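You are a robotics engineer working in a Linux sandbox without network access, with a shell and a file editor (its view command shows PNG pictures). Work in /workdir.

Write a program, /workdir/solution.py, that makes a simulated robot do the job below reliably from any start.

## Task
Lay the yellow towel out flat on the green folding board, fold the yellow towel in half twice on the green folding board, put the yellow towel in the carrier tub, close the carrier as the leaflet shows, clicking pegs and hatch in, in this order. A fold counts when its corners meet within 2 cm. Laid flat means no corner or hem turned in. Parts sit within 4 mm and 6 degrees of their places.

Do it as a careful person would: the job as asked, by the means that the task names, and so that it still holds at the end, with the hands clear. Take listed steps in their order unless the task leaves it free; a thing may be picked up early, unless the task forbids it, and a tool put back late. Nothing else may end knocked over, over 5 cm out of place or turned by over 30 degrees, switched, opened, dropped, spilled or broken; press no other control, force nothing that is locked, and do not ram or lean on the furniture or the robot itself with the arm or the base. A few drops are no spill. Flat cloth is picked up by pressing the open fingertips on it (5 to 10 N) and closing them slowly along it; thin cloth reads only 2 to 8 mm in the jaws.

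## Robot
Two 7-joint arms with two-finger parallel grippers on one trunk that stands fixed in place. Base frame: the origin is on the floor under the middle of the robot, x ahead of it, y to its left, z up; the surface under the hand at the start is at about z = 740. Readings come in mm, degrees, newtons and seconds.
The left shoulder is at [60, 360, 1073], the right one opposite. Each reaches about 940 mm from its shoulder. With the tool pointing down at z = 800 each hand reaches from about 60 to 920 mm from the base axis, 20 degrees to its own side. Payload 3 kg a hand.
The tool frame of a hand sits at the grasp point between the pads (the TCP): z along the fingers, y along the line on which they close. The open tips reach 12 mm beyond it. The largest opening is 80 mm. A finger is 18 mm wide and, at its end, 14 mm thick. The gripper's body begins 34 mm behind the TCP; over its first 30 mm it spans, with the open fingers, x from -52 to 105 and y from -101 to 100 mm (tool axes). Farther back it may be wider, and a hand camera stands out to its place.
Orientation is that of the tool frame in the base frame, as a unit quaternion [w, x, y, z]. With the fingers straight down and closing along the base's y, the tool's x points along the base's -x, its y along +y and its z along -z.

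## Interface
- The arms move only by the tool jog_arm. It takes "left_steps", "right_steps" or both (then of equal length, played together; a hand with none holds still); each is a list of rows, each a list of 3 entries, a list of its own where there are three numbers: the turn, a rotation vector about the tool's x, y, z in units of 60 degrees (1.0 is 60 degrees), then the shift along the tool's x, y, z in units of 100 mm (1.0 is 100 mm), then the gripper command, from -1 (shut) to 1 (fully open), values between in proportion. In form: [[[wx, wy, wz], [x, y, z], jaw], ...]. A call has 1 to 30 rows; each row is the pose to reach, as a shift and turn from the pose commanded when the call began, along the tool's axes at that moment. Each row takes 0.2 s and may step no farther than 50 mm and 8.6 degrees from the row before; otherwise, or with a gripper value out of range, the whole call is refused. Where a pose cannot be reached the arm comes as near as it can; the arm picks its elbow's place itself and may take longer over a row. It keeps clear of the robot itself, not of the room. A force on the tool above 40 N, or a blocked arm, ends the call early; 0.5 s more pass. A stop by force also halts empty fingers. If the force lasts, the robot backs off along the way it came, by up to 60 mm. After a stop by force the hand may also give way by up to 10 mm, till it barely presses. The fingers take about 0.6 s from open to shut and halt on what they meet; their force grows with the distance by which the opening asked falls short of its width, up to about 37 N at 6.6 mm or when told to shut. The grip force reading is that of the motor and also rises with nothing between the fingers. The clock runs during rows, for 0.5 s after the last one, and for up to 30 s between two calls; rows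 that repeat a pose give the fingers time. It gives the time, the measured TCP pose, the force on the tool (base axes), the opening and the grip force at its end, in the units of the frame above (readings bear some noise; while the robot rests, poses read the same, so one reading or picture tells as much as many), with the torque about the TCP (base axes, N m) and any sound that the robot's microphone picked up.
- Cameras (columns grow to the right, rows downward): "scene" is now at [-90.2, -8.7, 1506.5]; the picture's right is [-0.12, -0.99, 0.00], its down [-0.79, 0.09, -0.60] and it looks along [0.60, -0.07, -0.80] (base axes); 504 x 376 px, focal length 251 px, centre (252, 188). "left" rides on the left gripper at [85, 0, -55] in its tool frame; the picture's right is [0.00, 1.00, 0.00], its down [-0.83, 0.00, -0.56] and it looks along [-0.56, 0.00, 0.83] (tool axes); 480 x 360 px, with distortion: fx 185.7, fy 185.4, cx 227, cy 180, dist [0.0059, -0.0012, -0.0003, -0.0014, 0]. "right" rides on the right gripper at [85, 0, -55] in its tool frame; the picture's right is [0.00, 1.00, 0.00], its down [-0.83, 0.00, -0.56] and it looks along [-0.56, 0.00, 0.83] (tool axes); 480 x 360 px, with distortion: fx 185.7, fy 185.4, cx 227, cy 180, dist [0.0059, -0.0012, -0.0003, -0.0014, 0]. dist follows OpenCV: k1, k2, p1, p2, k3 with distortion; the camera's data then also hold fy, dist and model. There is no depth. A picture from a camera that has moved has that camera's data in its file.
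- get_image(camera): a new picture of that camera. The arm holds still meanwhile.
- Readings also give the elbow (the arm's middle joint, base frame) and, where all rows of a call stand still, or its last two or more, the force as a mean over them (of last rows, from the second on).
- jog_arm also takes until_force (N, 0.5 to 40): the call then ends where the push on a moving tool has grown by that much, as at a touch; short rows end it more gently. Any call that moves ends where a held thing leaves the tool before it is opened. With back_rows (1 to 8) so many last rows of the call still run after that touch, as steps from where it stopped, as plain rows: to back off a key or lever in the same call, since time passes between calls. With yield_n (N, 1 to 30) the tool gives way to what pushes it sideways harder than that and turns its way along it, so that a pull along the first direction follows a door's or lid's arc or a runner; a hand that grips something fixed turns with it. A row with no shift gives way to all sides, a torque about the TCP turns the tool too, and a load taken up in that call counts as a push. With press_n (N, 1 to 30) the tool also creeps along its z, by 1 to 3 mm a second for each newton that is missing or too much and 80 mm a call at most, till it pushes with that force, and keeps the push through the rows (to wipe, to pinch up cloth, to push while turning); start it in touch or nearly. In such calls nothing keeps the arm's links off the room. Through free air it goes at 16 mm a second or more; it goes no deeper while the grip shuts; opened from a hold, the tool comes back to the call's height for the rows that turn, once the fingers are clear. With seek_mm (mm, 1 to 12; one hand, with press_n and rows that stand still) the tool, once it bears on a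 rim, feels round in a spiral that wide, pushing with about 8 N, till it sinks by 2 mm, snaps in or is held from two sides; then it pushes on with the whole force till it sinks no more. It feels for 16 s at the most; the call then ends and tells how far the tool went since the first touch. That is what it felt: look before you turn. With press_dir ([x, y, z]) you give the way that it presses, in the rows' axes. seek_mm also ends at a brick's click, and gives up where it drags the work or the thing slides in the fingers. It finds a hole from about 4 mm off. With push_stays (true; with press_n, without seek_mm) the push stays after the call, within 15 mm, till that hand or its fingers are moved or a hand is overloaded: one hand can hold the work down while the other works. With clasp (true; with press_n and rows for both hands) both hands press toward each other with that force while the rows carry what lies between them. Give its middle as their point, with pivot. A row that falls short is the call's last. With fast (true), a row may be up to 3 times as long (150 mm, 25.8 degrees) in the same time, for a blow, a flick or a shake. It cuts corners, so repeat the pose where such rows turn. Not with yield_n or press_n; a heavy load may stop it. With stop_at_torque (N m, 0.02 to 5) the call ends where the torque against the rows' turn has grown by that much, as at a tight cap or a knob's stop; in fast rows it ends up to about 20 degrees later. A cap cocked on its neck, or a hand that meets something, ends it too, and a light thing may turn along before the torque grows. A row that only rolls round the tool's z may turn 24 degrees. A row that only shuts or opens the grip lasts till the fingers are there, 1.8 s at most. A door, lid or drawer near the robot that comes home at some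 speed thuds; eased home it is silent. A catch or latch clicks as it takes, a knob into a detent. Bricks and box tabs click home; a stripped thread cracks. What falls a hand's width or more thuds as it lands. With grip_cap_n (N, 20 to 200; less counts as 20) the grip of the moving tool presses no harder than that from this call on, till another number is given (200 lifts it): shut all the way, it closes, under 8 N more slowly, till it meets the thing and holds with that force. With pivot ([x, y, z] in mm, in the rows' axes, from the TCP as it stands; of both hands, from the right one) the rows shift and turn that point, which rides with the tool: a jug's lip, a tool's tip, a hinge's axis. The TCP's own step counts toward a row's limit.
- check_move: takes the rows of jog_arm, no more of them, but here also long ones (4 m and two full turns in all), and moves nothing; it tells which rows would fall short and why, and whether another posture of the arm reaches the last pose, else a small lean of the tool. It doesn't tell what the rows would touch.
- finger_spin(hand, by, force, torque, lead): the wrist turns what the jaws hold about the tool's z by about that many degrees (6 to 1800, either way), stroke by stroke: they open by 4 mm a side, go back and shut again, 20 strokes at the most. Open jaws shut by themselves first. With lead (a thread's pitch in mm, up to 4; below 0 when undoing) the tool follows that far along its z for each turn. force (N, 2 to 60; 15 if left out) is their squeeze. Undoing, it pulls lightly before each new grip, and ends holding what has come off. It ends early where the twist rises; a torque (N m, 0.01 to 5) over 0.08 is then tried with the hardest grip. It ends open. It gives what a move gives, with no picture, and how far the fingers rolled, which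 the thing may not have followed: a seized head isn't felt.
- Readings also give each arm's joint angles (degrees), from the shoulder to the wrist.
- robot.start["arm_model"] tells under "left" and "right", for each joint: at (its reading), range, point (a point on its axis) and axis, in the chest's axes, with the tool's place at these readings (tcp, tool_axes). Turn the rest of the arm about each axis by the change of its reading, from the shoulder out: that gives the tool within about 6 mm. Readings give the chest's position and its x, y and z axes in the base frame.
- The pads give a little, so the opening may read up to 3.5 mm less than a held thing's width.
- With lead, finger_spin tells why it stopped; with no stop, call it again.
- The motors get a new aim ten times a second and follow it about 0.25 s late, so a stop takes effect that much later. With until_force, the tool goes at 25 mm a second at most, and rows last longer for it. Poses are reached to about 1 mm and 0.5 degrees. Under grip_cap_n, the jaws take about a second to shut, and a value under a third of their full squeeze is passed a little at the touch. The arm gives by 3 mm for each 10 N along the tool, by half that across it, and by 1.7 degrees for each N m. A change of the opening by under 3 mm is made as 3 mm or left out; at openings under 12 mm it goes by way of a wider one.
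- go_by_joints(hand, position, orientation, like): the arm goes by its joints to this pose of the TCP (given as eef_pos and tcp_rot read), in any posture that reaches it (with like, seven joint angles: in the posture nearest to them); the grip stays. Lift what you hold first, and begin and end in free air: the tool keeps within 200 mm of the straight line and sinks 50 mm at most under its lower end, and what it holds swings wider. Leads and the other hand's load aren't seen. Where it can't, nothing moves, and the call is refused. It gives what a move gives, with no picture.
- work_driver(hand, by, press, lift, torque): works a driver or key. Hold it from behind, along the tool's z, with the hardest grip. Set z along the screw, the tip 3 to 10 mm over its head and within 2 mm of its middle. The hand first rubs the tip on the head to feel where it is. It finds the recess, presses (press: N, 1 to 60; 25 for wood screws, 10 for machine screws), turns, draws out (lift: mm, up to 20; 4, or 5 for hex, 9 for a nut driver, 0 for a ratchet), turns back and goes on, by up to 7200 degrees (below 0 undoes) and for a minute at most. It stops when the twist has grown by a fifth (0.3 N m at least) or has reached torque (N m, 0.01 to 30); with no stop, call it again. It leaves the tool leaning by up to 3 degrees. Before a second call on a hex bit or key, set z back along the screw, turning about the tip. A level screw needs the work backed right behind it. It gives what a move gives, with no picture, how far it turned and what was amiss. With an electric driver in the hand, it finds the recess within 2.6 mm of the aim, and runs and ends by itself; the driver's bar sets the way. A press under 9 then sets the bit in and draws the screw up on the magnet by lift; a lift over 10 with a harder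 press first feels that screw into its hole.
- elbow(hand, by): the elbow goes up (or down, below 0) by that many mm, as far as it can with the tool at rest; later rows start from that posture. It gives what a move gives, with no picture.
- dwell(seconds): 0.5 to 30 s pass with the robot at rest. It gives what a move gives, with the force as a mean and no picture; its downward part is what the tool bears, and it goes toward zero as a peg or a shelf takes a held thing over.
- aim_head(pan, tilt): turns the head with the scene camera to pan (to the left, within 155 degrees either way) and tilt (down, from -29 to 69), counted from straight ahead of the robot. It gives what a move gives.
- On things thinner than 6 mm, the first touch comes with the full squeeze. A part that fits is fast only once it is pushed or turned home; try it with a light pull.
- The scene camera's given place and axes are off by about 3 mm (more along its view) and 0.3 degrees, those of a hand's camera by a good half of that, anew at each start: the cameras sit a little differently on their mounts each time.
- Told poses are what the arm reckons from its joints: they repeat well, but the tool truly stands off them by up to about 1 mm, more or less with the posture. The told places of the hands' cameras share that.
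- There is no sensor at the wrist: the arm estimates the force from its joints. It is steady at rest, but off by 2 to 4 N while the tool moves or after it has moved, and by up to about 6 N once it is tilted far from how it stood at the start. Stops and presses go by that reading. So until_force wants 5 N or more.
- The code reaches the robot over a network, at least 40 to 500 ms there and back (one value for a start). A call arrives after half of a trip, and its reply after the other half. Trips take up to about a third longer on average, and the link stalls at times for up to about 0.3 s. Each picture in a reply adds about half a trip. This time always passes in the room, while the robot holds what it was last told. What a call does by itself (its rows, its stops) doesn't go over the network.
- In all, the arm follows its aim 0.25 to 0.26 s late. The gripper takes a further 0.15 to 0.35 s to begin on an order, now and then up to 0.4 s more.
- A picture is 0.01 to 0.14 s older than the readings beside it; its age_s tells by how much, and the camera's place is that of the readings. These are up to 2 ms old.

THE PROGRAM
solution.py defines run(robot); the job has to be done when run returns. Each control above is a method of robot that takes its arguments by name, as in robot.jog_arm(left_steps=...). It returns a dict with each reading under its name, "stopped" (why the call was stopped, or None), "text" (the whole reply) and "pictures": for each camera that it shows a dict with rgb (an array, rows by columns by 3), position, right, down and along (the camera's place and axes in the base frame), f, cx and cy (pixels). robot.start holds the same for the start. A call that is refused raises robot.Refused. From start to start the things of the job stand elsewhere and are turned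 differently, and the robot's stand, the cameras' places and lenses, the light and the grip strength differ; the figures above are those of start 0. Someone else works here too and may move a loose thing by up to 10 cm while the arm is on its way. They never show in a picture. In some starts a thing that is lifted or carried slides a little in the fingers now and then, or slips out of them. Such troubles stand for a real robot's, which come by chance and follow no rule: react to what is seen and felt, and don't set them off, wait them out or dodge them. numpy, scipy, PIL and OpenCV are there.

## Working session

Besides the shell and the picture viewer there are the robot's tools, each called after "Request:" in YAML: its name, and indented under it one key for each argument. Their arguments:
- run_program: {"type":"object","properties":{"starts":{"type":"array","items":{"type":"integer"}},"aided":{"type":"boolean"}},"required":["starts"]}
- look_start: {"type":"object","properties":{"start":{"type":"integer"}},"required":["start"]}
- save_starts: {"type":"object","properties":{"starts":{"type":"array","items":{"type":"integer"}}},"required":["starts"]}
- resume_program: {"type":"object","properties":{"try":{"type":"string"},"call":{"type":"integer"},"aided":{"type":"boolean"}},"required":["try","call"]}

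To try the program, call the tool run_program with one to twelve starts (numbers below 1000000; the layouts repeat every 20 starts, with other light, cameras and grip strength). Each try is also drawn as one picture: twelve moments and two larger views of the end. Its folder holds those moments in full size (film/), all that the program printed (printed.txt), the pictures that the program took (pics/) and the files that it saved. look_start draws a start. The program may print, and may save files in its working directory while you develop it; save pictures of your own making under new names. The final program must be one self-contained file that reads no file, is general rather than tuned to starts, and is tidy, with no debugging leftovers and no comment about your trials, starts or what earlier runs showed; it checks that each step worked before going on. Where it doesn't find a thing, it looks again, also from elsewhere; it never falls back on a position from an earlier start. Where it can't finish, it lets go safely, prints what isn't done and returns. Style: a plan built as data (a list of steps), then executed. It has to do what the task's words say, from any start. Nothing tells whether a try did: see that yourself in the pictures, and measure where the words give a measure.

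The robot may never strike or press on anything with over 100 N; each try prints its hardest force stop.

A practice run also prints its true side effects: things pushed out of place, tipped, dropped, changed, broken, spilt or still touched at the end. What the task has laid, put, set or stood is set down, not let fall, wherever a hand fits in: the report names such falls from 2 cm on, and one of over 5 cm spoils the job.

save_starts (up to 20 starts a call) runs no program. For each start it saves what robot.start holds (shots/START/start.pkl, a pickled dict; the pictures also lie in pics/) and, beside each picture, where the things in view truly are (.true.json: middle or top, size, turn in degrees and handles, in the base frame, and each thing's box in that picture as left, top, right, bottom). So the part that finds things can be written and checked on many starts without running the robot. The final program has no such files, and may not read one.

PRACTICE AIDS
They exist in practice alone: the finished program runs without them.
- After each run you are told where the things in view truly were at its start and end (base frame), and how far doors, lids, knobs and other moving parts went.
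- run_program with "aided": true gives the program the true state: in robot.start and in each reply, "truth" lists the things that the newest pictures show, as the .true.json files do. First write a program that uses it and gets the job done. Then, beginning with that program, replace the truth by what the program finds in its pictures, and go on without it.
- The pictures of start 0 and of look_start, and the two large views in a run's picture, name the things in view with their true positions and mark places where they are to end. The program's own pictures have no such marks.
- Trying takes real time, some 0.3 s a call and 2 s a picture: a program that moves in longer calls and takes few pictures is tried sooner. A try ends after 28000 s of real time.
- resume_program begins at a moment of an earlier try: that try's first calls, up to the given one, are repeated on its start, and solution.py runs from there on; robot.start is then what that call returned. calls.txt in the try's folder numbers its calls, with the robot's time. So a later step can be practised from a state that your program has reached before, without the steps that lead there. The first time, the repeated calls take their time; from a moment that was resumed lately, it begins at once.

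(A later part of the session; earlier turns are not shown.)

```bash
cd /workdir; cat dev/p3_arm.py dev/p4_robot.py
```

```text
# ---------------------------------------------------------------- arms and obstacles

class Arm:
    """Kinematics of one arm, for many postures at once."""

    def __init__(self, model, chest):
        self.zero = np.array(model['at'], float)
        self.low, self.high = np.array(model['range'], float).T
        self.low[3], self.high[3] = ELBOW_RANGE
        self.points = carry(chest, model['point'])
        self.axes = unit(model['axis']) @ chest[:3, :3].T
        axes = Rotation.from_matrix(np.array(model['tool_axes'], float).T).as_matrix()
        self.tool = chest @ frame(model['tcp'], axes)

    def forward(self, angles):
        """Tool poses, and a point and the axis of each joint."""
        moved = np.tile(np.eye(4), (len(angles), 1, 1))
        points, axes = [], []
        for point, axis, angle in zip(self.points, self.axes, np.radians(angles - self.zero).T):
            points.append(moved[:, :3, :3] @ point + moved[:, :3, 3])
            axes.append(moved[:, :3, :3] @ axis)
            skew = np.cross(np.eye(3), axis)
            joint = np.tile(np.eye(4), (len(angles), 1, 1))
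            joint[:, :3, :3] += (np.sin(angle)[:, None, None] * skew
                                 + (1 - np.cos(angle))[:, None, None] * (skew @ skew))
            joint[:, :3, 3] = point - joint[:, :3, :3] @ point
            moved = moved @ joint
        return moved @ self.tool, np.stack(points, 1), np.stack(axes, 1)

    def strain(self, angles):
        """How awkward postures are, and the slope of that."""
        under = np.clip(1 - (angles - self.low) / JOINT_ROOM, 0, None)
        over = np.clip(1 - (self.high - angles) / JOINT_ROOM, 0, None)
        twist = np.array([0, 0, 0.4, 0, 0.2, 0, 0]) / 90 ** 2
        cost = (2 * under ** 2 + 2 * over ** 2 + twist * angles ** 2).sum(1)
        return cost, 4 * (over - under) / JOINT_ROOM + 2 * twist * angles

    def refine(self, poses, angles, rounds=12, easing=0, free_roll=False):
        """Postures that reach the poses, and their strain: the nearest ones, unless some rounds go to easing them."""
        low, high = self.low + 1, self.high - 1
        if free_roll:
            low[6], high[6] = -np.inf, np.inf
        for count in range(rounds):
            reached, points, axes = self.forward(angles)
            swing = poses[:, :3, :3] @ reached[:, :3, :3].transpose(0, 2, 1)
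            error = np.hstack([(poses[:, :3, 3] - reached[:, :3, 3]) / 200, rotation_vectors(swing)])
            levers = np.cross(axes, reached[:, None, :3, 3] - points) / 200
            jacobian = np.concatenate([levers, axes], 2).transpose(0, 2, 1)
            ease = np.clip(-2.0 * self.strain(angles)[1], -0.15, 0.15) * (count < easing)
            rest = error[..., None] - jacobian @ ease[..., None]
            gram = jacobian @ jacobian.transpose(0, 2, 1) + 0.004 * np.eye(6)
            step = ease + (jacobian.transpose(0, 2, 1) @ np.linalg.solve(gram, rest))[..., 0]
            step /= np.maximum(1, np.abs(step).max(1, keepdims=True) / 0.6)
            angles = np.clip(angles + np.degrees(step), low, high)
        apart = np.linalg.norm(points[:, 4] - self.points[1] * [1, -1, 1], axis=1) - OTHER_SHOULDER_ROOM
        nimble = np.linalg.svd(jacobian * np.repeat([0.2, 1], 3)[:, None], compute_uv=False)[:, -1]
        cost = self.strain(angles)[0] + np.clip(1 - apart / 25, 0, 1) ** 2 + (NEAR_SINGULAR / (nimble + 1e-9)) ** 2
        return angles, np.where((np.linalg.norm(error, axis=1) < 0.004) & (apart > 0), cost, np.inf)

    def postures(self, poses):
        """From each of the usual postures in turn, one that reaches each pose, and its strain."""
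        out = poses[:, :3, 3] - self.points[0]
        facing = np.degrees(np.arctan2(out[:, 1], out[:, 0])) * np.sign(self.axes[0, 2])
        seeds = np.concatenate([np.array(seed, float) + np.outer(facing, np.eye(7)[0]) for seed in POSTURES])
        targets = np.concatenate([poses] * len(POSTURES))
        angles, _ = self.refine(targets, seeds, 8, free_roll=True)
        middle = (self.low[6] + self.high[6]) / 2
        angles[:, 6] = middle + wrap(angles[:, 6] - middle)
        return self.refine(targets, angles, 20, easing=17)

    def solve(self, poses):
        """The easiest posture for each pose, and its strain (infinite out of reach)."""
        return easiest(*self.postures(np.asarray(poses)))

    def links(self, angles):
        """Tool poses, and balls (x, y, z, radius) that hold the forearm and the wrist."""
        poses, points, _ = self.forward(angles)
        shares = np.linspace(0, 1, 6)[None, :, None]
        centres = points[:, 3, None] * (1 - shares) + points[:, 4, None] * shares
        return poses, np.concatenate([centres, np.full((len(angles), 6, 1), 68.0)], 2)


def easiest(angles, costs):
    """Of the postures found for each pose, the one that costs least."""
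    costs = costs.reshape(len(POSTURES), -1)
    return angles.reshape(*costs.shape, 7)[costs.argmin(0), np.arange(costs.shape[1])], costs.min(0)


def hand_balls(opening, margin=0.0):
    """The hand as balls (x, y, z, radius) in the tool frame; the fingertips get no margin."""
    half = opening / 2
    tips = [lattice([-8, 8], side * (half + np.array([1, 13])), [0, 11], [1]) for side in (-1, 1)]
    parts = [lattice([-11, 11], side * (half + np.array([out - 10, out])), [z], [1])
             for side in (-1, 1) for out, z in ((21, -12), (29, -24))]
    parts += [lattice([-14, 14], np.linspace(-92, 92, 15), [-40], [6]),
              lattice([-14, 14], np.linspace(-96, 96, 9), [-56], [8]),
              lattice([-22, 22], np.linspace(-90, 90, 7), [-80, -100], [11]),
              lattice([-49, -31], [-12, 12], [-48, -63, -78], [4]),
              lattice([0], [0], [-125, -160, -200], [50]),
              lattice([0], [0], [-240], [55])]
    parts += [lattice([x], [-11, 11], [z], [3]) for x, z in ((93, -50), (76, -62), (108, -68), (92, -80), (52, -82))]
    return np.vstack([np.vstack(tips), np.vstack(parts) + [0, 0, 0, margin]])


def box(pose, low, high):
    """An obstacle from two corners in a thing's frame: the way into its axes, and its half sizes."""
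    low, high = np.array(low, float), np.array(high, float)
    return np.linalg.inv(pose @ frame((low + high) / 2)), (high - low) / 2


def clearance(balls, boxes):
    """Least distance from each set of balls to the boxes."""
    least = np.full(len(balls), np.inf)
    centres = balls[..., :3].reshape(-1, 3).T
    for inward, half in boxes:
        beyond = np.abs(inward[:3, :3] @ centres + inward[:3, 3:]) - half[:, None]
        distance = np.sqrt((np.maximum(beyond, 0) ** 2).sum(0)) + np.minimum(beyond.max(0), 0)
        least = np.minimum(least, (distance.reshape(balls.shape[:2]) - balls[..., 3]).min(1))
    return least


def posed(balls, poses):
    """Balls of the tool frame in the base frame, for each tool pose."""
    poses = np.asarray(poses)
    centres = balls[:, :3] @ poses[:, :3, :3].transpose(0, 2, 1) + poses[:, None, :3, 3]
    return np.concatenate([centres, np.broadcast_to(balls[:, 3:], centres.shape[:2] + (1,))], 2)


# ---------------------------------------------------------------- moving

class Hands:
    """The two arms, moved in absolute poses and kept clear of the known things."""

    def __init__(self, robot):
        self.robot = robot
        self.reading = robot.start
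        chest = frame(self.reading['chest position'], np.array(self.reading['chest axes'], float).T)
        self.arms = {hand: Arm(self.reading['arm_model'][hand], chest) for hand in HANDS}
        self.grip = dict.fromkeys(HANDS, OPEN)
        self.load = dict.fromkeys(HANDS, NO_LOAD)
        self.things = {}
        self.heard = ''
        self.chance = np.random.default_rng(0)

    def pose(self, hand):
        w, x, y, z = self.reading[hand + '_tcp_rot']
        return frame(self.reading[hand + '_eef_pos'], Rotation.from_quat([x, y, z, w]).as_matrix())

    def angles(self, hand):
        return np.array(self.reading[hand + '_joint angles'], float)

    def opening(self, hand):
        return self.reading[hand + '_opening']

    def force(self, hand):
        return np.array(self.reading[hand + '_contact_force'], float)

    def forget(self, sound):
        self.heard = self.heard.replace(sound, '')

    def free(self):
        return [hand for hand in HANDS if not len(self.load[hand])]

    def obstacles(self, without=(), widen=0.0):
        """The table, then the things; those may be widened to the sides."""
        boxes = [box(frame([0, 0, TABLE]), (230, -1500, -100), (1500, 1500, 0))]
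        for name, pose in self.things.items():
            if name not in without:
                more = widen * (np.abs(pose[2, :3]) < 0.7)
                boxes += [box(pose, low - more, high + more) for low, high in SHAPES[kind_of(name)]]
        return boxes

    def room(self, hand, angles, opening, without=(), load=None, margin=0.0):
        """Least distance of arm, hand and load from the obstacles, for each posture."""
        poses, links = self.arms[hand].links(angles)
        balls = np.vstack([hand_balls(opening, margin), self.load[hand] if load is None else load])
        return clearance(np.concatenate([posed(balls, poses), links], 1), self.obstacles(without))

    def rate(self, hand, courses, opening, without=()):
        """How awkward and how tight each course of poses is for the empty hand, and the posture to begin it in."""
        courses = np.asarray(courses)
        first, costs = self.arms[hand].postures(courses[:, 0])
        usable = np.flatnonzero(np.isfinite(costs))
        angles, room = first[usable], np.inf
        for poses in courses[usable % len(courses)].transpose(1, 0, 2, 3):
            angles, strain = self.arms[hand].refine(poses, angles)
            costs[usable] = np.maximum(costs[usable], strain)
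            room = np.minimum(room, self.room(hand, angles, opening, without, NO_LOAD, 16))
        costs[usable] += np.where(room < -14.5, np.inf, np.clip(-room, 0, None) ** 2 / 100)
        return easiest(first, costs)[::-1]

    def choose(self, hands, courses, opening, prices=0.0):
        """The best of some courses: the hand, the course's number and the posture to begin it in."""
        rated = {hand: self.rate(hand, courses, opening) for hand in hands}
        cost, hand, number = min((cost, hand, number) for hand in hands
                                 for number, cost in enumerate(rated[hand][0] + prices))
        if cost > 1.5: log('CHOOSE', hand, number, cost)
        if not np.isfinite(cost):
            raise Trouble(f'there is no room to work at {courses[0][0][:3, 3].round()}')
        return hand, number, rated[hand][1][number]

    def follow(self, paths, **options):
        """Play rows of (pose, opening) for one or both hands; tells why it stopped, if it did."""
        count = len(next(iter(paths.values())))
        origins = {hand: self.pose(hand) for hand in paths}
        for first in range(0, count, 30):
            steps = {}
            for hand, path in paths.items():
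                rows = path[first:first + 30]
                local = np.linalg.inv(origins[hand]) @ np.array([pose for pose, _ in rows])
                turns = np.degrees(Rotation.from_matrix(local[:, :3, :3]).as_rotvec()) / 60
                steps[hand + '_steps'] = [[spin.tolist(), (pose[:3, 3] / 100).tolist(), 2 * float(opening) / OPEN - 1]
                                          for spin, pose, (_, opening) in zip(turns, local, rows)]
                origins[hand], self.grip[hand] = rows[-1]
            self.reading = self.robot.jog_arm(**steps, **options)
            self.heard += str(self.reading.get('heard') or '')
            if self.reading['stopped']:
                return self.reading['stopped']
        return None

    def through(self, ways, step=40.0, opening=None, hold=0, **options):
        """Go along straight lines through lists of poses, the hands keeping pace."""
        here = {hand: self.pose(hand) for hand in ways}
        paths = {hand: [] for hand in ways}
        for goals in zip(*ways.values()):
            legs = list(zip(ways, goals))
            count = int(max(max(np.linalg.norm(goal[:3, 3] - here[hand][:3, 3]) / step,
                                angle_between(here[hand], goal) / 8) for hand, goal in legs)) + 1
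            for hand, goal in legs:
                grip = self.grip[hand] if opening is None else opening
                paths[hand] += [(blend(here[hand], goal, (row + 1) / count), grip) for row in range(count)]
                here[hand] = goal
        return self.follow({hand: path + path[-1:] * hold for hand, path in paths.items()}, **options)

    def move(self, hand, *poses, within=6.0, **options):
        """Go through the poses; being stopped on the way or falling short is trouble."""
        stopped = self.through({hand: poses}, **options)
        if stopped or np.linalg.norm((self.pose(hand) - poses[-1])[:3, 3]) > within:
            raise Trouble(f"the {hand} hand was {stopped or 'at the end of its reach'}")

    def jaws(self, hands, *openings, **options):
        return self.follow({hand: [(self.pose(hand), opening) for opening in openings] for hand in hands}, **options)

    def swing(self, hand, pose, angles, halvings=3):
        """Go by the joints to a pose in a given posture; in two halves where the way bends much or is refused."""
        postures = np.linspace(self.angles(hand), angles, 9)
        path = self.arms[hand].forward(postures)[0]
        bow = path[:, :3, 3] - np.linspace(path[0], path[-1], 9)[:, :3, 3]
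        if not halvings or np.linalg.norm(bow, axis=1).max() < 190 and path[:, 2, 3].min() > path[::8, 2, 3].min() - 40:
            x, y, z, w = Rotation.from_matrix(pose[:3, :3]).as_quat()
            try:
                self.reading = self.robot.go_by_joints(hand=hand, position=pose[:3, 3].tolist(),
                                                       orientation=[w, x, y, z], like=angles.tolist())
                if self.reading['stopped']:
                    raise Trouble(f"the {hand} hand was {self.reading['stopped']}")
                return
            except self.robot.Refused:
                if not halvings:
                    raise
        self.swing(hand, path[4], postures[4], halvings - 1)
        self.swing(hand, pose, angles, halvings - 1)

    def rises(self, hand, pose, posture):
        """The free ways up from a pose, each with its price and last posture; a cramped arm may tilt and reach out."""
        arm, found = self.arms[hand], []
        out = unit(at_height(pose[:3, 3] - arm.points[0], 0))
        least = min(self.room(hand, posture[None], self.grip[hand])[0], 5) - 2
        for tilt, bend in ((0, np.inf), (0.2, np.inf), (0.12, 45)):
            way, angles, worst = [pose], posture[None], 0.0
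            for lift in np.arange(0, max(1100 - pose[2, 3], 1), 17.0):
                drift = max(lift - bend, 0)
                if lift:
                    way = way + [frame(pose[:3, 3] + lift * Z + drift * out,
                                       turn(np.cross(out, Z), tilt * lift + 0.15 * drift) @ pose[:3, :3])]
                    angles, (strain,) = arm.refine(way[-1][None], angles, 6)
                    worst = max(worst, min(strain, 20))
                    if worst > 6 and lift > 35 or self.room(hand, angles, self.grip[hand])[0] < least:
                        break
                if not tilt or drift or lift and np.isinf(bend):
                    price = lift + 4 * max(CRUISE - way[-1][2, 3], 0) + 20 * worst + 60 * (tilt > 0) + 25 * (drift > 0)
                    found.append((price, way, angles[0]))
            if lift > 120:
                break
        return found

    def clear(self, hand, first, vias, last, gain, count):
        """Those postures by way of which a swing keeps clear, gaining so much room for each mm away from its ends."""
        angles = np.concatenate([np.linspace(first, vias, count, axis=1), np.linspace(vias, last, count, axis=1)], 1)
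        room = self.room(hand, angles.reshape(-1, 7), self.grip[hand]).reshape(-1, 2 * count)
        places = self.arms[hand].forward(angles.reshape(-1, 7))[0][:, :3, 3].reshape(-1, 2 * count, 3)
        need = np.minimum(*(room[:, [end]] + gain * np.linalg.norm(places - places[:, [end]], axis=2) for end in (0, -1)))
        return vias[(room >= np.clip(need - 4, 4, 30)).all(1)]

    def route(self, hand, goal, angles, scatter, gain):
        """A clear and short swing to above a goal: the way up, a posture in between, the way down and its first posture.

        The posture on the way is picked from some that scatter by so many degrees about the direct swing.
        """
        arm = self.arms[hand]
        pairs = sorted(itertools.product(self.rises(hand, self.pose(hand), self.angles(hand))[::2],
                                         self.rises(hand, goal, angles)), key=lambda pair: pair[0][0] + pair[1][0])
        for (_, up, first), (_, down, last) in pairs[:5] if scatter else pairs:
            vias = (first + last)[None] / 2
            if scatter:
                vias = first + self.chance.uniform(0.2, 1, (400, 1)) * (last - first) + self.chance.normal(0, scatter, (400, 7))
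                places = arm.forward(vias)[0][:, :3, 3]
                detours = sum(np.linalg.norm(places - way[-1][:3, 3], axis=1) for way in (up, down))
                usable = (places[:, 0] > 300) & (np.abs(places[:, 2] - 1100) < 190) & (arm.strain(vias)[0] < 2.5)
                vias = vias[[number for number in detours.argsort() if usable[number]]]
            for count in (12, 80):
                vias = self.clear(hand, first, vias, last, gain, count)[:25] if len(vias) else vias
            if len(vias):
                return up, vias[0], down[::-1], last
        return None

    def climb(self, hand, way, **options):
        """Go up or down a way; slowly where it bends, as a quick arm cuts corners."""
        if span(way[0][:3, 3], way[-1][:3, 3]) > 1:
            self.move(hand, *way[1:], step=9, **options)
        elif way[1:]:
            self.move(hand, way[-1], step=34, **options)

    def cross(self, hand, goal, angles, scatter, gain):
        """Go up, across by the joints, and down to a pose; tells whether there was a way."""
        route = self.route(hand, goal, angles, scatter, gain)
        if not route:
            return False
        up, via, down, last = route
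        if gain < 0.2: log('   gain', gain * 100)
        self.climb(hand, up, within=40)
        try:
            if scatter:
                log('   via', via.round())
                self.swing(hand, self.arms[hand].forward(via[None])[0][0], via)
            self.swing(hand, down[0], last)
        except self.robot.Refused:
            log('   refused', down[0][:3, 3], last.round())
            return False
        self.climb(hand, down)
        return True

    def lift_off(self):
        """Raise the hands that are down among the things."""
        for hand in HANDS:
            if self.pose(hand)[2, 3] < CRUISE:
                self.through({hand: [shifted(self.pose(hand), 30 * Z)]}, step=10)

    def rest_pose(self, hand):
        return frame([160, 960 * SIDE[hand], 1080], tool(80 * SIDE[hand]))

    def park(self, hand):
        if np.linalg.norm(self.pose(hand)[:3, 3] - self.rest_pose(hand)[:3, 3]) > 20:
            self.travel(hand, self.rest_pose(hand), alone=False)

    def reach(self, hand, goal, angles, gains=(0.25, 0.1, 0)):
        """Cross to a pose by the roomiest way that is found; tells whether there was one."""
        return any(self.cross(hand, goal, angles, scatter, gain) for gain in gains for scatter in (0, 15, 25, 35))

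    def travel(self, hand, goal, angles=None, opening=None, alone=True):
        """Go through free air to a pose, if need be by way of a place above the table."""
        if alone:
            self.park(OTHER[hand])
        if opening is not None and abs(opening - self.grip[hand]) > 1:
            self.jaws([hand], opening)
        if angles is None:
            angles = self.arms[hand].solve([goal])[0][0]
        high = frame([560, 360 * SIDE[hand], 1120], tool(0))
        if not (self.reach(hand, goal, angles, (0.25, 0.1))
                or self.reach(hand, high, self.arms[hand].solve([high])[0][0]) and self.reach(hand, goal, angles)):
            raise Trouble(f'the {hand} hand finds no way to {goal[:3, 3].round()}')

    def viewpoint(self, target, distance, hands=HANDS, slant=0.0, without=(), yaws=range(-180, 180, 30)):
        """The hand, pose and posture that best show the target from that far, near that slant."""
        choices = lattice(yaws, (0, 17, CAMERA_LEAN, 50))
        poses, eyes = [], []
        for facing, lean in choices:
            rotation = tool(facing, lean - CAMERA_LEAN)
            eyes.append(target - distance * tool(facing, lean)[:, 2])
            poses.append(frame(eyes[-1] - rotation @ CAMERA_AT, rotation))
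        sight = target + np.linspace(0.25, 1, 12)[None, :, None] * (np.array(eyes) - target)[:, None]
        hidden = clearance(np.dstack([sight, np.full(sight.shape[:2], 15.0)]), self.obstacles(without)[1:]) < 0
        price = np.abs(choices[:, 0]) / 150 + np.abs(choices[:, 1] - slant) / 30 + 5 * hidden
        best = []
        for hand in hands:
            angles, strain = self.arms[hand].solve(poses)
            cost = price + strain + np.where(self.room(hand, angles, OPEN) < 20, np.inf, 0)
            cost += span(self.pose(hand)[:3, 3], target) / 1500
            best.append((cost.min(), hand, poses[cost.argmin()], angles[cost.argmin()]))
        cost, hand, pose, angles = min(best, key=lambda choice: choice[0])
        if not np.isfinite(cost):
            raise Trouble(f'no hand can look at {np.round(target)}')
        return hand, pose, angles
```

```bash
cd /workdir; cat dev/p5_find.py
```

```text
# ---------------------------------------------------------------- finding the rigid things

def upright(pose, z, yaw=None):
    return level(pose[0, 3], pose[1, 3], z, heading(pose[:, 0]) if yaw is None else yaw)


def best_fit(fits, least):
    """The pose that fits best, if it fits well enough."""
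    pose, score = max(fits, key=lambda fit: fit[1], default=(None, 0))
    LASTSCORE[0] = score
    return pose if score >= least else None
LASTSCORE=[0]


def fit_closely(picture, layer, edges, guess, reaches, wall=0.0):
    """Fit on the guess's level; a hand camera then gets to set the height too, as its own is a little off."""
    pose, agree = fit_edges(picture, layer, edges, guess, reaches, wall=wall)
    if picture.hand is not None and agree > 0.2:
        closer, better = fit_edges(picture, layer, edges, pose, reaches[-1:] * 2, (0, 1, 2, 5), wall)
        if abs(closer[2, 3] - pose[2, 3]) < 10:
            return closer, better
    return pose, agree


def find_board(picture, known=()):
    green = picture.colour('green').clip(0.2, 0.8)
    mask = cv2.dilate(((green > 0.5) | (picture.colour('yellow') > 0.6)).astype(np.uint8), np.ones((3, 3))) > 0
    guesses = [*known, *(upright(patch, TABLE, wrap(heading(patch[:, 0]) + 90, 180))
                         for patch in picture.patches(mask, BOARD_TOP, (380, 600), (270, 450)))]
    edges = rectangle(150, 205, 16, 10, corner=10)
    return best_fit([fit_closely(picture, green, edges, guess, reaches, 16)
                     for guess in guesses for reaches in ((40, 14, 6), (14, 6))], 0.5)


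def find_tub(picture, known=()):
    patches = picture.patches(picture.colour('blue') > 0.5, TABLE + 40, (200, 450), (160, 330))
    guesses = [*known, *(upright(patch, TABLE) for patch in patches)]
    edges = rectangle(128, 98, 62, 6, corner=8)
    edges = edges[np.abs(edges[:, 1]) > 24]
    return best_fit([fit_closely(picture, picture.mix(-1, 0, 1), edges, guess, reaches, 62)
                     for guess in guesses for reaches in ((40, 14, 5), (14, 5))], 0.5)


def find_cover(picture, known=()):
    """From the blue handle, then the two round holes, then the slots; those suffice once the holes are filled."""
    holes = np.vstack([circle(85, 13.25, PLATE, 18, -1), circle(-80, 24, PLATE, 30, -1)])
    slots = np.vstack([rectangle(28, 2, PLATE, 14, (x, side * y), outward=-1)
                       for x in (-75, 0, 75) for side in (-1, 1) for y in (48, 60, 72)])
    handle = rectangle(7, 35, 110, 4, corner=2)
    guesses, fits = list(known), []
    for z in {TABLE, known[0][2, 3]} if known else COVER_LEVELS:
        for patch in picture.patches(picture.colour('blue') > 0.5, z + 100, (55, 130), (8, 70)):
            guess = upright(patch, z, heading(patch[:, 0]) + 90)
            guesses.append(fit_edges(picture, picture.mix(-1, 0, 1), handle, guess, (10, 5), wall=9)[0])
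    for guess in guesses:
        for end in (guess, guess @ level(0, 0, 0, 180)):
            pose, agree = fit_edges(picture, picture.light, holes, end, (14, 6))
            if picture.hand is not None and agree > 0.3:
                pose, agree = fit_closely(picture, picture.light, np.vstack([holes, slots]), pose, (3.5, 2.5))
            fits.append((pose, agree))
        if known and picture.hand is not None and span(guess[:3, 3], known[0][:3, 3]) < 20:
            same_end = guess @ level(0, 0, 0, 180 * (guess[:, 0] @ known[0][:, 0] < 0))
            fits.append(fit_closely(picture, picture.light, np.vstack([holes, slots]), same_end, (5, 3.5, 2.5)))
    doubts = [pose[:, 0] @ known[0][:, 0] < 0 if known else pose[2, 3] > TABLE + 8 for pose, _ in fits]
    return best_fit([(pose, agree - 0.15 * doubt) for (pose, agree), doubt in zip(fits, doubts)], 0.6)


def find_leaflet(picture, known=()):
    """The sheet's frame, from the tub drawn for its first step and then from its outline."""
    width, height = SHEET
    edges = rectangle(height / 2, width / 2, 0, 12, middle=(height / 2, 0), corner=10)
    drawn = np.array([height / 2 + 45, 145, 0])
    lean = turn(Y, SHEET_LEAN - 90)
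    patches = picture.patches(picture.colour('blue') > 0.6, TABLE + (lean @ drawn)[2], (55, 130), (40, 100))
    guesses = [*known, *(frame(patch[:3, 3] - lean @ drawn, lean) for patch in patches)]
    return best_fit([fit_edges(picture, picture.light, edges, guess, (25, 12, 8)) for guess in guesses], 0.5)


def find_block(picture, kind, known=()):
    _, (half_x, half_y, top) = SHAPES[kind][0]
    wood = picture.colour('wood')
    wood = np.where(wood < 1.9, wood, 0).clip(0, 0.8)
    if kind == 'bottle-block':
        wood = np.maximum(wood, picture.colour('lime').clip(0, 0.8))
    solid = cv2.morphologyEx((wood > 0.5).astype(np.uint8), cv2.MORPH_OPEN, np.ones((3, 3))) > 0
    patches = picture.patches(solid, TABLE + top / 2, (2 * half_x - 15, 2 * half_x + 22), (2 * half_y - 10, 105))
    edges = rectangle(half_x, half_y, top, 6, corner=3)
    fits = [fit_edges(picture, wood, edges, guess, (12, 6), wall=top)
            for guess in [*known, *(upright(patch, TABLE) for patch in patches)]]
    return best_fit([(pose, agree * np.isfinite(picture.sample(wood, carry(pose, edges[None, :, :3]))).mean())
                     for pose, agree in fits], 0.6)


def part_masks(picture, kind):
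    """Where a small part of that kind surely is, and from 0 to 1 how much of each pixel shows one."""
    if kind == 'peg':
        red = picture.colour('red') * (picture.chroma @ [1, 0.85] > 0)
        return (red > 0.42) & (picture.mix(1, -1, 0) > 32), np.clip((red - 0.1) / 0.75, 0, 1)
    green = np.clip((picture.colour('lime') - 0.2) / 0.55, 0, 1)
    if kind == 'hatch':
        green = np.minimum(green, np.clip(-picture.chroma[..., 1] / 0.3 - 1, 0, 1))
        return green > 0.6, green
    tint = cv2.GaussianBlur(picture.chroma, (0, 0), 0.6)
    pale = tint[..., 1] - tint[..., 0]
    pale -= np.median(pale[np.abs(pale) < 0.1])
    pale *= (pale < 0.55) & (tint[..., 1] > -0.04)
    both = np.maximum(np.clip((pale - 0.04) / 0.08, 0, 1), green).astype(np.float32)
    return pale > 0.1, cv2.morphologyEx(both, cv2.MORPH_CLOSE, np.ones((3, 3)))


def lying(x, y, z, yaw):
    """A turned body with its tip toward yaw and its x up."""
    return frame([x, y, z], turn(Z, yaw) @ turn(Y, -90))


def wrong_end(picture, pose):
    """From 0 to 1, how far a lying bottle lacks green at its cap, unless its body hides that, or has it at its base."""
    ends = [lattice([0, 6, 12], [-6, 0, 6], along) for along in ([-35, -38, -41], [22, 25, 28])]
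    cap, base = np.clip(np.nan_to_num(picture.sample(picture.colour('lime'), carry(pose, ends))).mean(1) / 0.4, 0, 1)
    from_base = unit(picture.position - pose[:3, 3]) @ pose[:3, 2]
    return max((1 - cap) * np.clip((0.6 - from_base) / 0.3, 0, 1), base - cap)


def fit_part(picture, mask, kind, guess, turns=(0,)):
    """Fit a lying or standing part on the level of the guess."""
    x, y, z = guess[:3, 3]
    if abs(guess[2, 2]) > 0.7:
        profile = PROFILES[kind][-2:] if kind == 'bottle' else PROFILES[kind]
        return fit_shape(picture, mask, profile, lambda at: frame([*at, z], guess[:3, :3]), [(x, y)], (4, 4))
    guesses = [(x, y, heading(-guess[:, 2]) + by) for by in turns]
    profile = PROFILES[kind][2:] if kind == 'bottle' else PROFILES[kind]
    pose, overlap = fit_shape(picture, mask, profile, lambda at: lying(at[0], at[1], z, at[2]), guesses, (4, 4, 15))
    return pose, overlap - (0.2 * wrong_end(picture, pose) if kind == 'bottle' else 0)


def stances(kind, floor):
    """The ways in which a part can rest on a thing, as poses above its top."""
    if kind == 'hatch':
        return [frame([0, 0, 19.5])]
    if floor == kind + '-block':
        return [frame([0, 0, 8.5 if kind == 'peg' else 42])]
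    return [lying(0, 0, RADII[kind], 0)] + [frame([0, 0, 8.5], turn(X, 180))] * (kind == 'peg')


class Eyes:
    """The cameras, and the places of the things as they show them."""

    def __init__(self, robot, hands):
        self.robot, self.hands, self.things = robot, hands, hands.things
        self.white = {}
        self.mounts = {hand: [] for hand in HANDS}

    def take(self, camera):
        raw = self.robot.get_image(camera=camera)['pictures'][camera]
        held = (self.hands.pose(camera), self.hands.opening(camera)) if camera in HANDS else ()
        picture = Picture(raw, self.white.get(camera), *held)
        self.white[camera] = picture.white
        if held:
            mount = picture.place_by_pads() if picture.opening > OPEN - 1 else None
            if mount is not None:
                self.mounts[camera].append(mount)
            picture.mask_hand()
            if self.mounts[camera]:
                picture.position += picture.hand[:3, :3] @ (np.median(self.mounts[camera], 0) - CAMERA_AT)
        return picture

    def overviews(self, head):
        """Pictures of the whole table: from the head, then from the hands at more and more places."""
        if head:
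            for hand in HANDS:
                self.hands.park(hand)
            yield self.take('scene')
        for x, y, yaw in ((480, 230, 0), (620, 400, -30), (620, 60, 0), (420, 450, 0)):
            for hand in self.hands.free():
                rotation = tool(yaw * SIDE[hand], 20 - CAMERA_LEAN)
                self.hands.travel(hand, frame([x, y * SIDE[hand], 1120] - rotation @ CAMERA_AT, rotation), opening=OPEN)
                yield self.take(hand)

    def tops(self):
        """The heights of the level tops on which something may rest."""
        return {'table': TABLE, **{name: pose[2, 3] + SHAPES[name][0][1][2] for name, pose in self.things.items()
                                   if name in ('board', 'cover', *BLOCKS)}}

    def floor(self, point):
        """The name of the highest top at a place."""
        over = [(z, name) for name, z in self.tops().items() if name == 'table'
                or (np.abs(carry(np.linalg.inv(self.things[name]), point)[:2]) < SHAPES[name][0][1][:2]).all()]
        return max(over)[1]

    def in_sight(self, picture, point, without):
        sight = point + np.outer(np.arange(15, 300, 8), unit(picture.position - point))
        return clearance(np.hstack([sight, np.zeros((len(sight), 1))])[None], self.hands.obstacles(without))[0] > -4

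    def find_part(self, picture, name, known):
        kind = kind_of(name)
        core, mask = part_masks(picture, kind)
        fits = [fit_part(picture, mask, kind, pose) for pose in known]
        sizes = {'peg': ((9, 55), (6, 42)), 'hatch': ((45, 90), (35, 75)), 'bottle': ((32, 135), (25, 70))}[kind]
        for floor, z in self.tops().items():
            for stance in stances(kind, floor):
                for patch in picture.patches(core, z + stance[2, 3], *sizes):
                    if self.floor(patch[:3, 3]) == floor and self.in_sight(picture, patch[:3, 3], [name]):
                        for end in (0, 180)[:1 + (abs(stance[2, 2]) < 0.7)]:
                            guess = patch @ frame([0, 0, 0], turn(Z, end) @ stance[:3, :3])
                            fits.append(fit_part(picture, mask, kind, guess, range(-75, 90, 25)))
        others = [pose for other, pose in self.things.items() if other != name and kind_of(other) == kind]
        fits = [(pose, overlap - 0.1 * (pose[2, 2] < -0.7) - 0.1 * any(span(pose[:3, 3], old[:3, 3]) > 40 for old in known))
                for pose, overlap in fits if all(span(pose[:3, 3], other[:3, 3]) > 18 for other in others)]
        return best_fit(fits, 0.45 if picture.hand is None else 0.55)

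    def find(self, picture, name):
        """Note a thing's place if the picture shows it."""
        known = [self.things[name]] if name in self.things else []
        seen = picture.seen
        if name != 'leaflet' and 'leaflet' in self.things:
            sheet = lattice(np.linspace(22, 300, 20), np.linspace(-205, 205, 30), [0])
            picture.seen = seen & ~picture.cover_up(carry(self.things['leaflet'], sheet), 0)
        if kind_of(name) in PROFILES:
            pose = self.find_part(picture, name, known)
        elif name == 'cover':
            pose = find_cover(picture, known)
        elif name in BLOCKS:
            pose = find_block(picture, name, known)
        else:
            pose = {'board': find_board, 'tub': find_tub, 'leaflet': find_leaflet}[name](picture, known)
        picture.seen = seen
        if pose is not None and name in LARGE:
            rest = min(COVER_LEVELS if name == 'cover' else [TABLE], key=lambda z: abs(z - pose[2, 3]))
            pose = upright(pose, rest) if abs(rest - pose[2, 3]) < 4 or name != 'cover' else pose
        if pose is not None:
            self.things[name] = pose
            if name == 'cover' and pose[2, 3] == TABLE + SEAT:
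                self.things['tub'] = upright(pose, TABLE, wrap(heading(pose[:, 0]), 180))
        return pose is not None

    def survey(self, names, head=True, least=1, beside=()):
        """Look over the table, in at least so many pictures, till these things have been seen; gives those missing.

        The things beside them are noted where they happen to be in view.
        """
        missing = set(names)
        for count, picture in enumerate(self.overviews(head), 1):
            for name in (*beside, *names):
                again = name in beside or count <= least and name not in ('board', 'tub')
                if (again or name in missing) and self.find(picture, name):
                    missing.discard(name)
            if not missing and count >= least:
                break
        return missing

    def take_stock(self):
        """The small parts that are not seen now are searched for again when their turn comes."""
        missing = self.survey(['leaflet', *LARGE, *BLOCKS, *list(HOMES)[1:]], least=3) & set(LARGE)
        if missing:
            raise Trouble(f"not to be seen: {', '.join(sorted(missing))}")

    def shift_of(self, name):
        """How a large thing has been moved since it was looked at, as far as the head can tell."""
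        before = self.things[name]
        if not self.find(self.take('scene'), name) or span(self.things[name][:3, 3], before[:3, 3]) < 32:
            self.things[name] = before
        return self.things[name] @ np.linalg.inv(before)

    def look(self, name, hands=None):
        """Look at a thing from close by, searching for it first if it is not where it was."""
        distance, height = {'board': (330, 16), 'tub': (230, 62), 'cover': (230, PLATE)}.get(name, (180, 0))
        for attempt in range(4):
            if name in self.things:
                before = self.things[name][:3, 3]
                hand, pose, angles = self.hands.viewpoint(before + height * Z, distance, hands or self.hands.free(),
                                                          slant=0 if height else 17, without=[name])
                self.hands.travel(hand, pose, angles, opening=OPEN)
                if self.find(self.take(hand), name):
                    if span(self.things[name][:3, 3], before) < 45:
                        return self.things[name]
                    continue
            if self.survey([name], head=attempt == 0, beside=BLOCKS * (name not in LARGE)):
                break
        raise Trouble(f'the {name} cannot be made out')
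```

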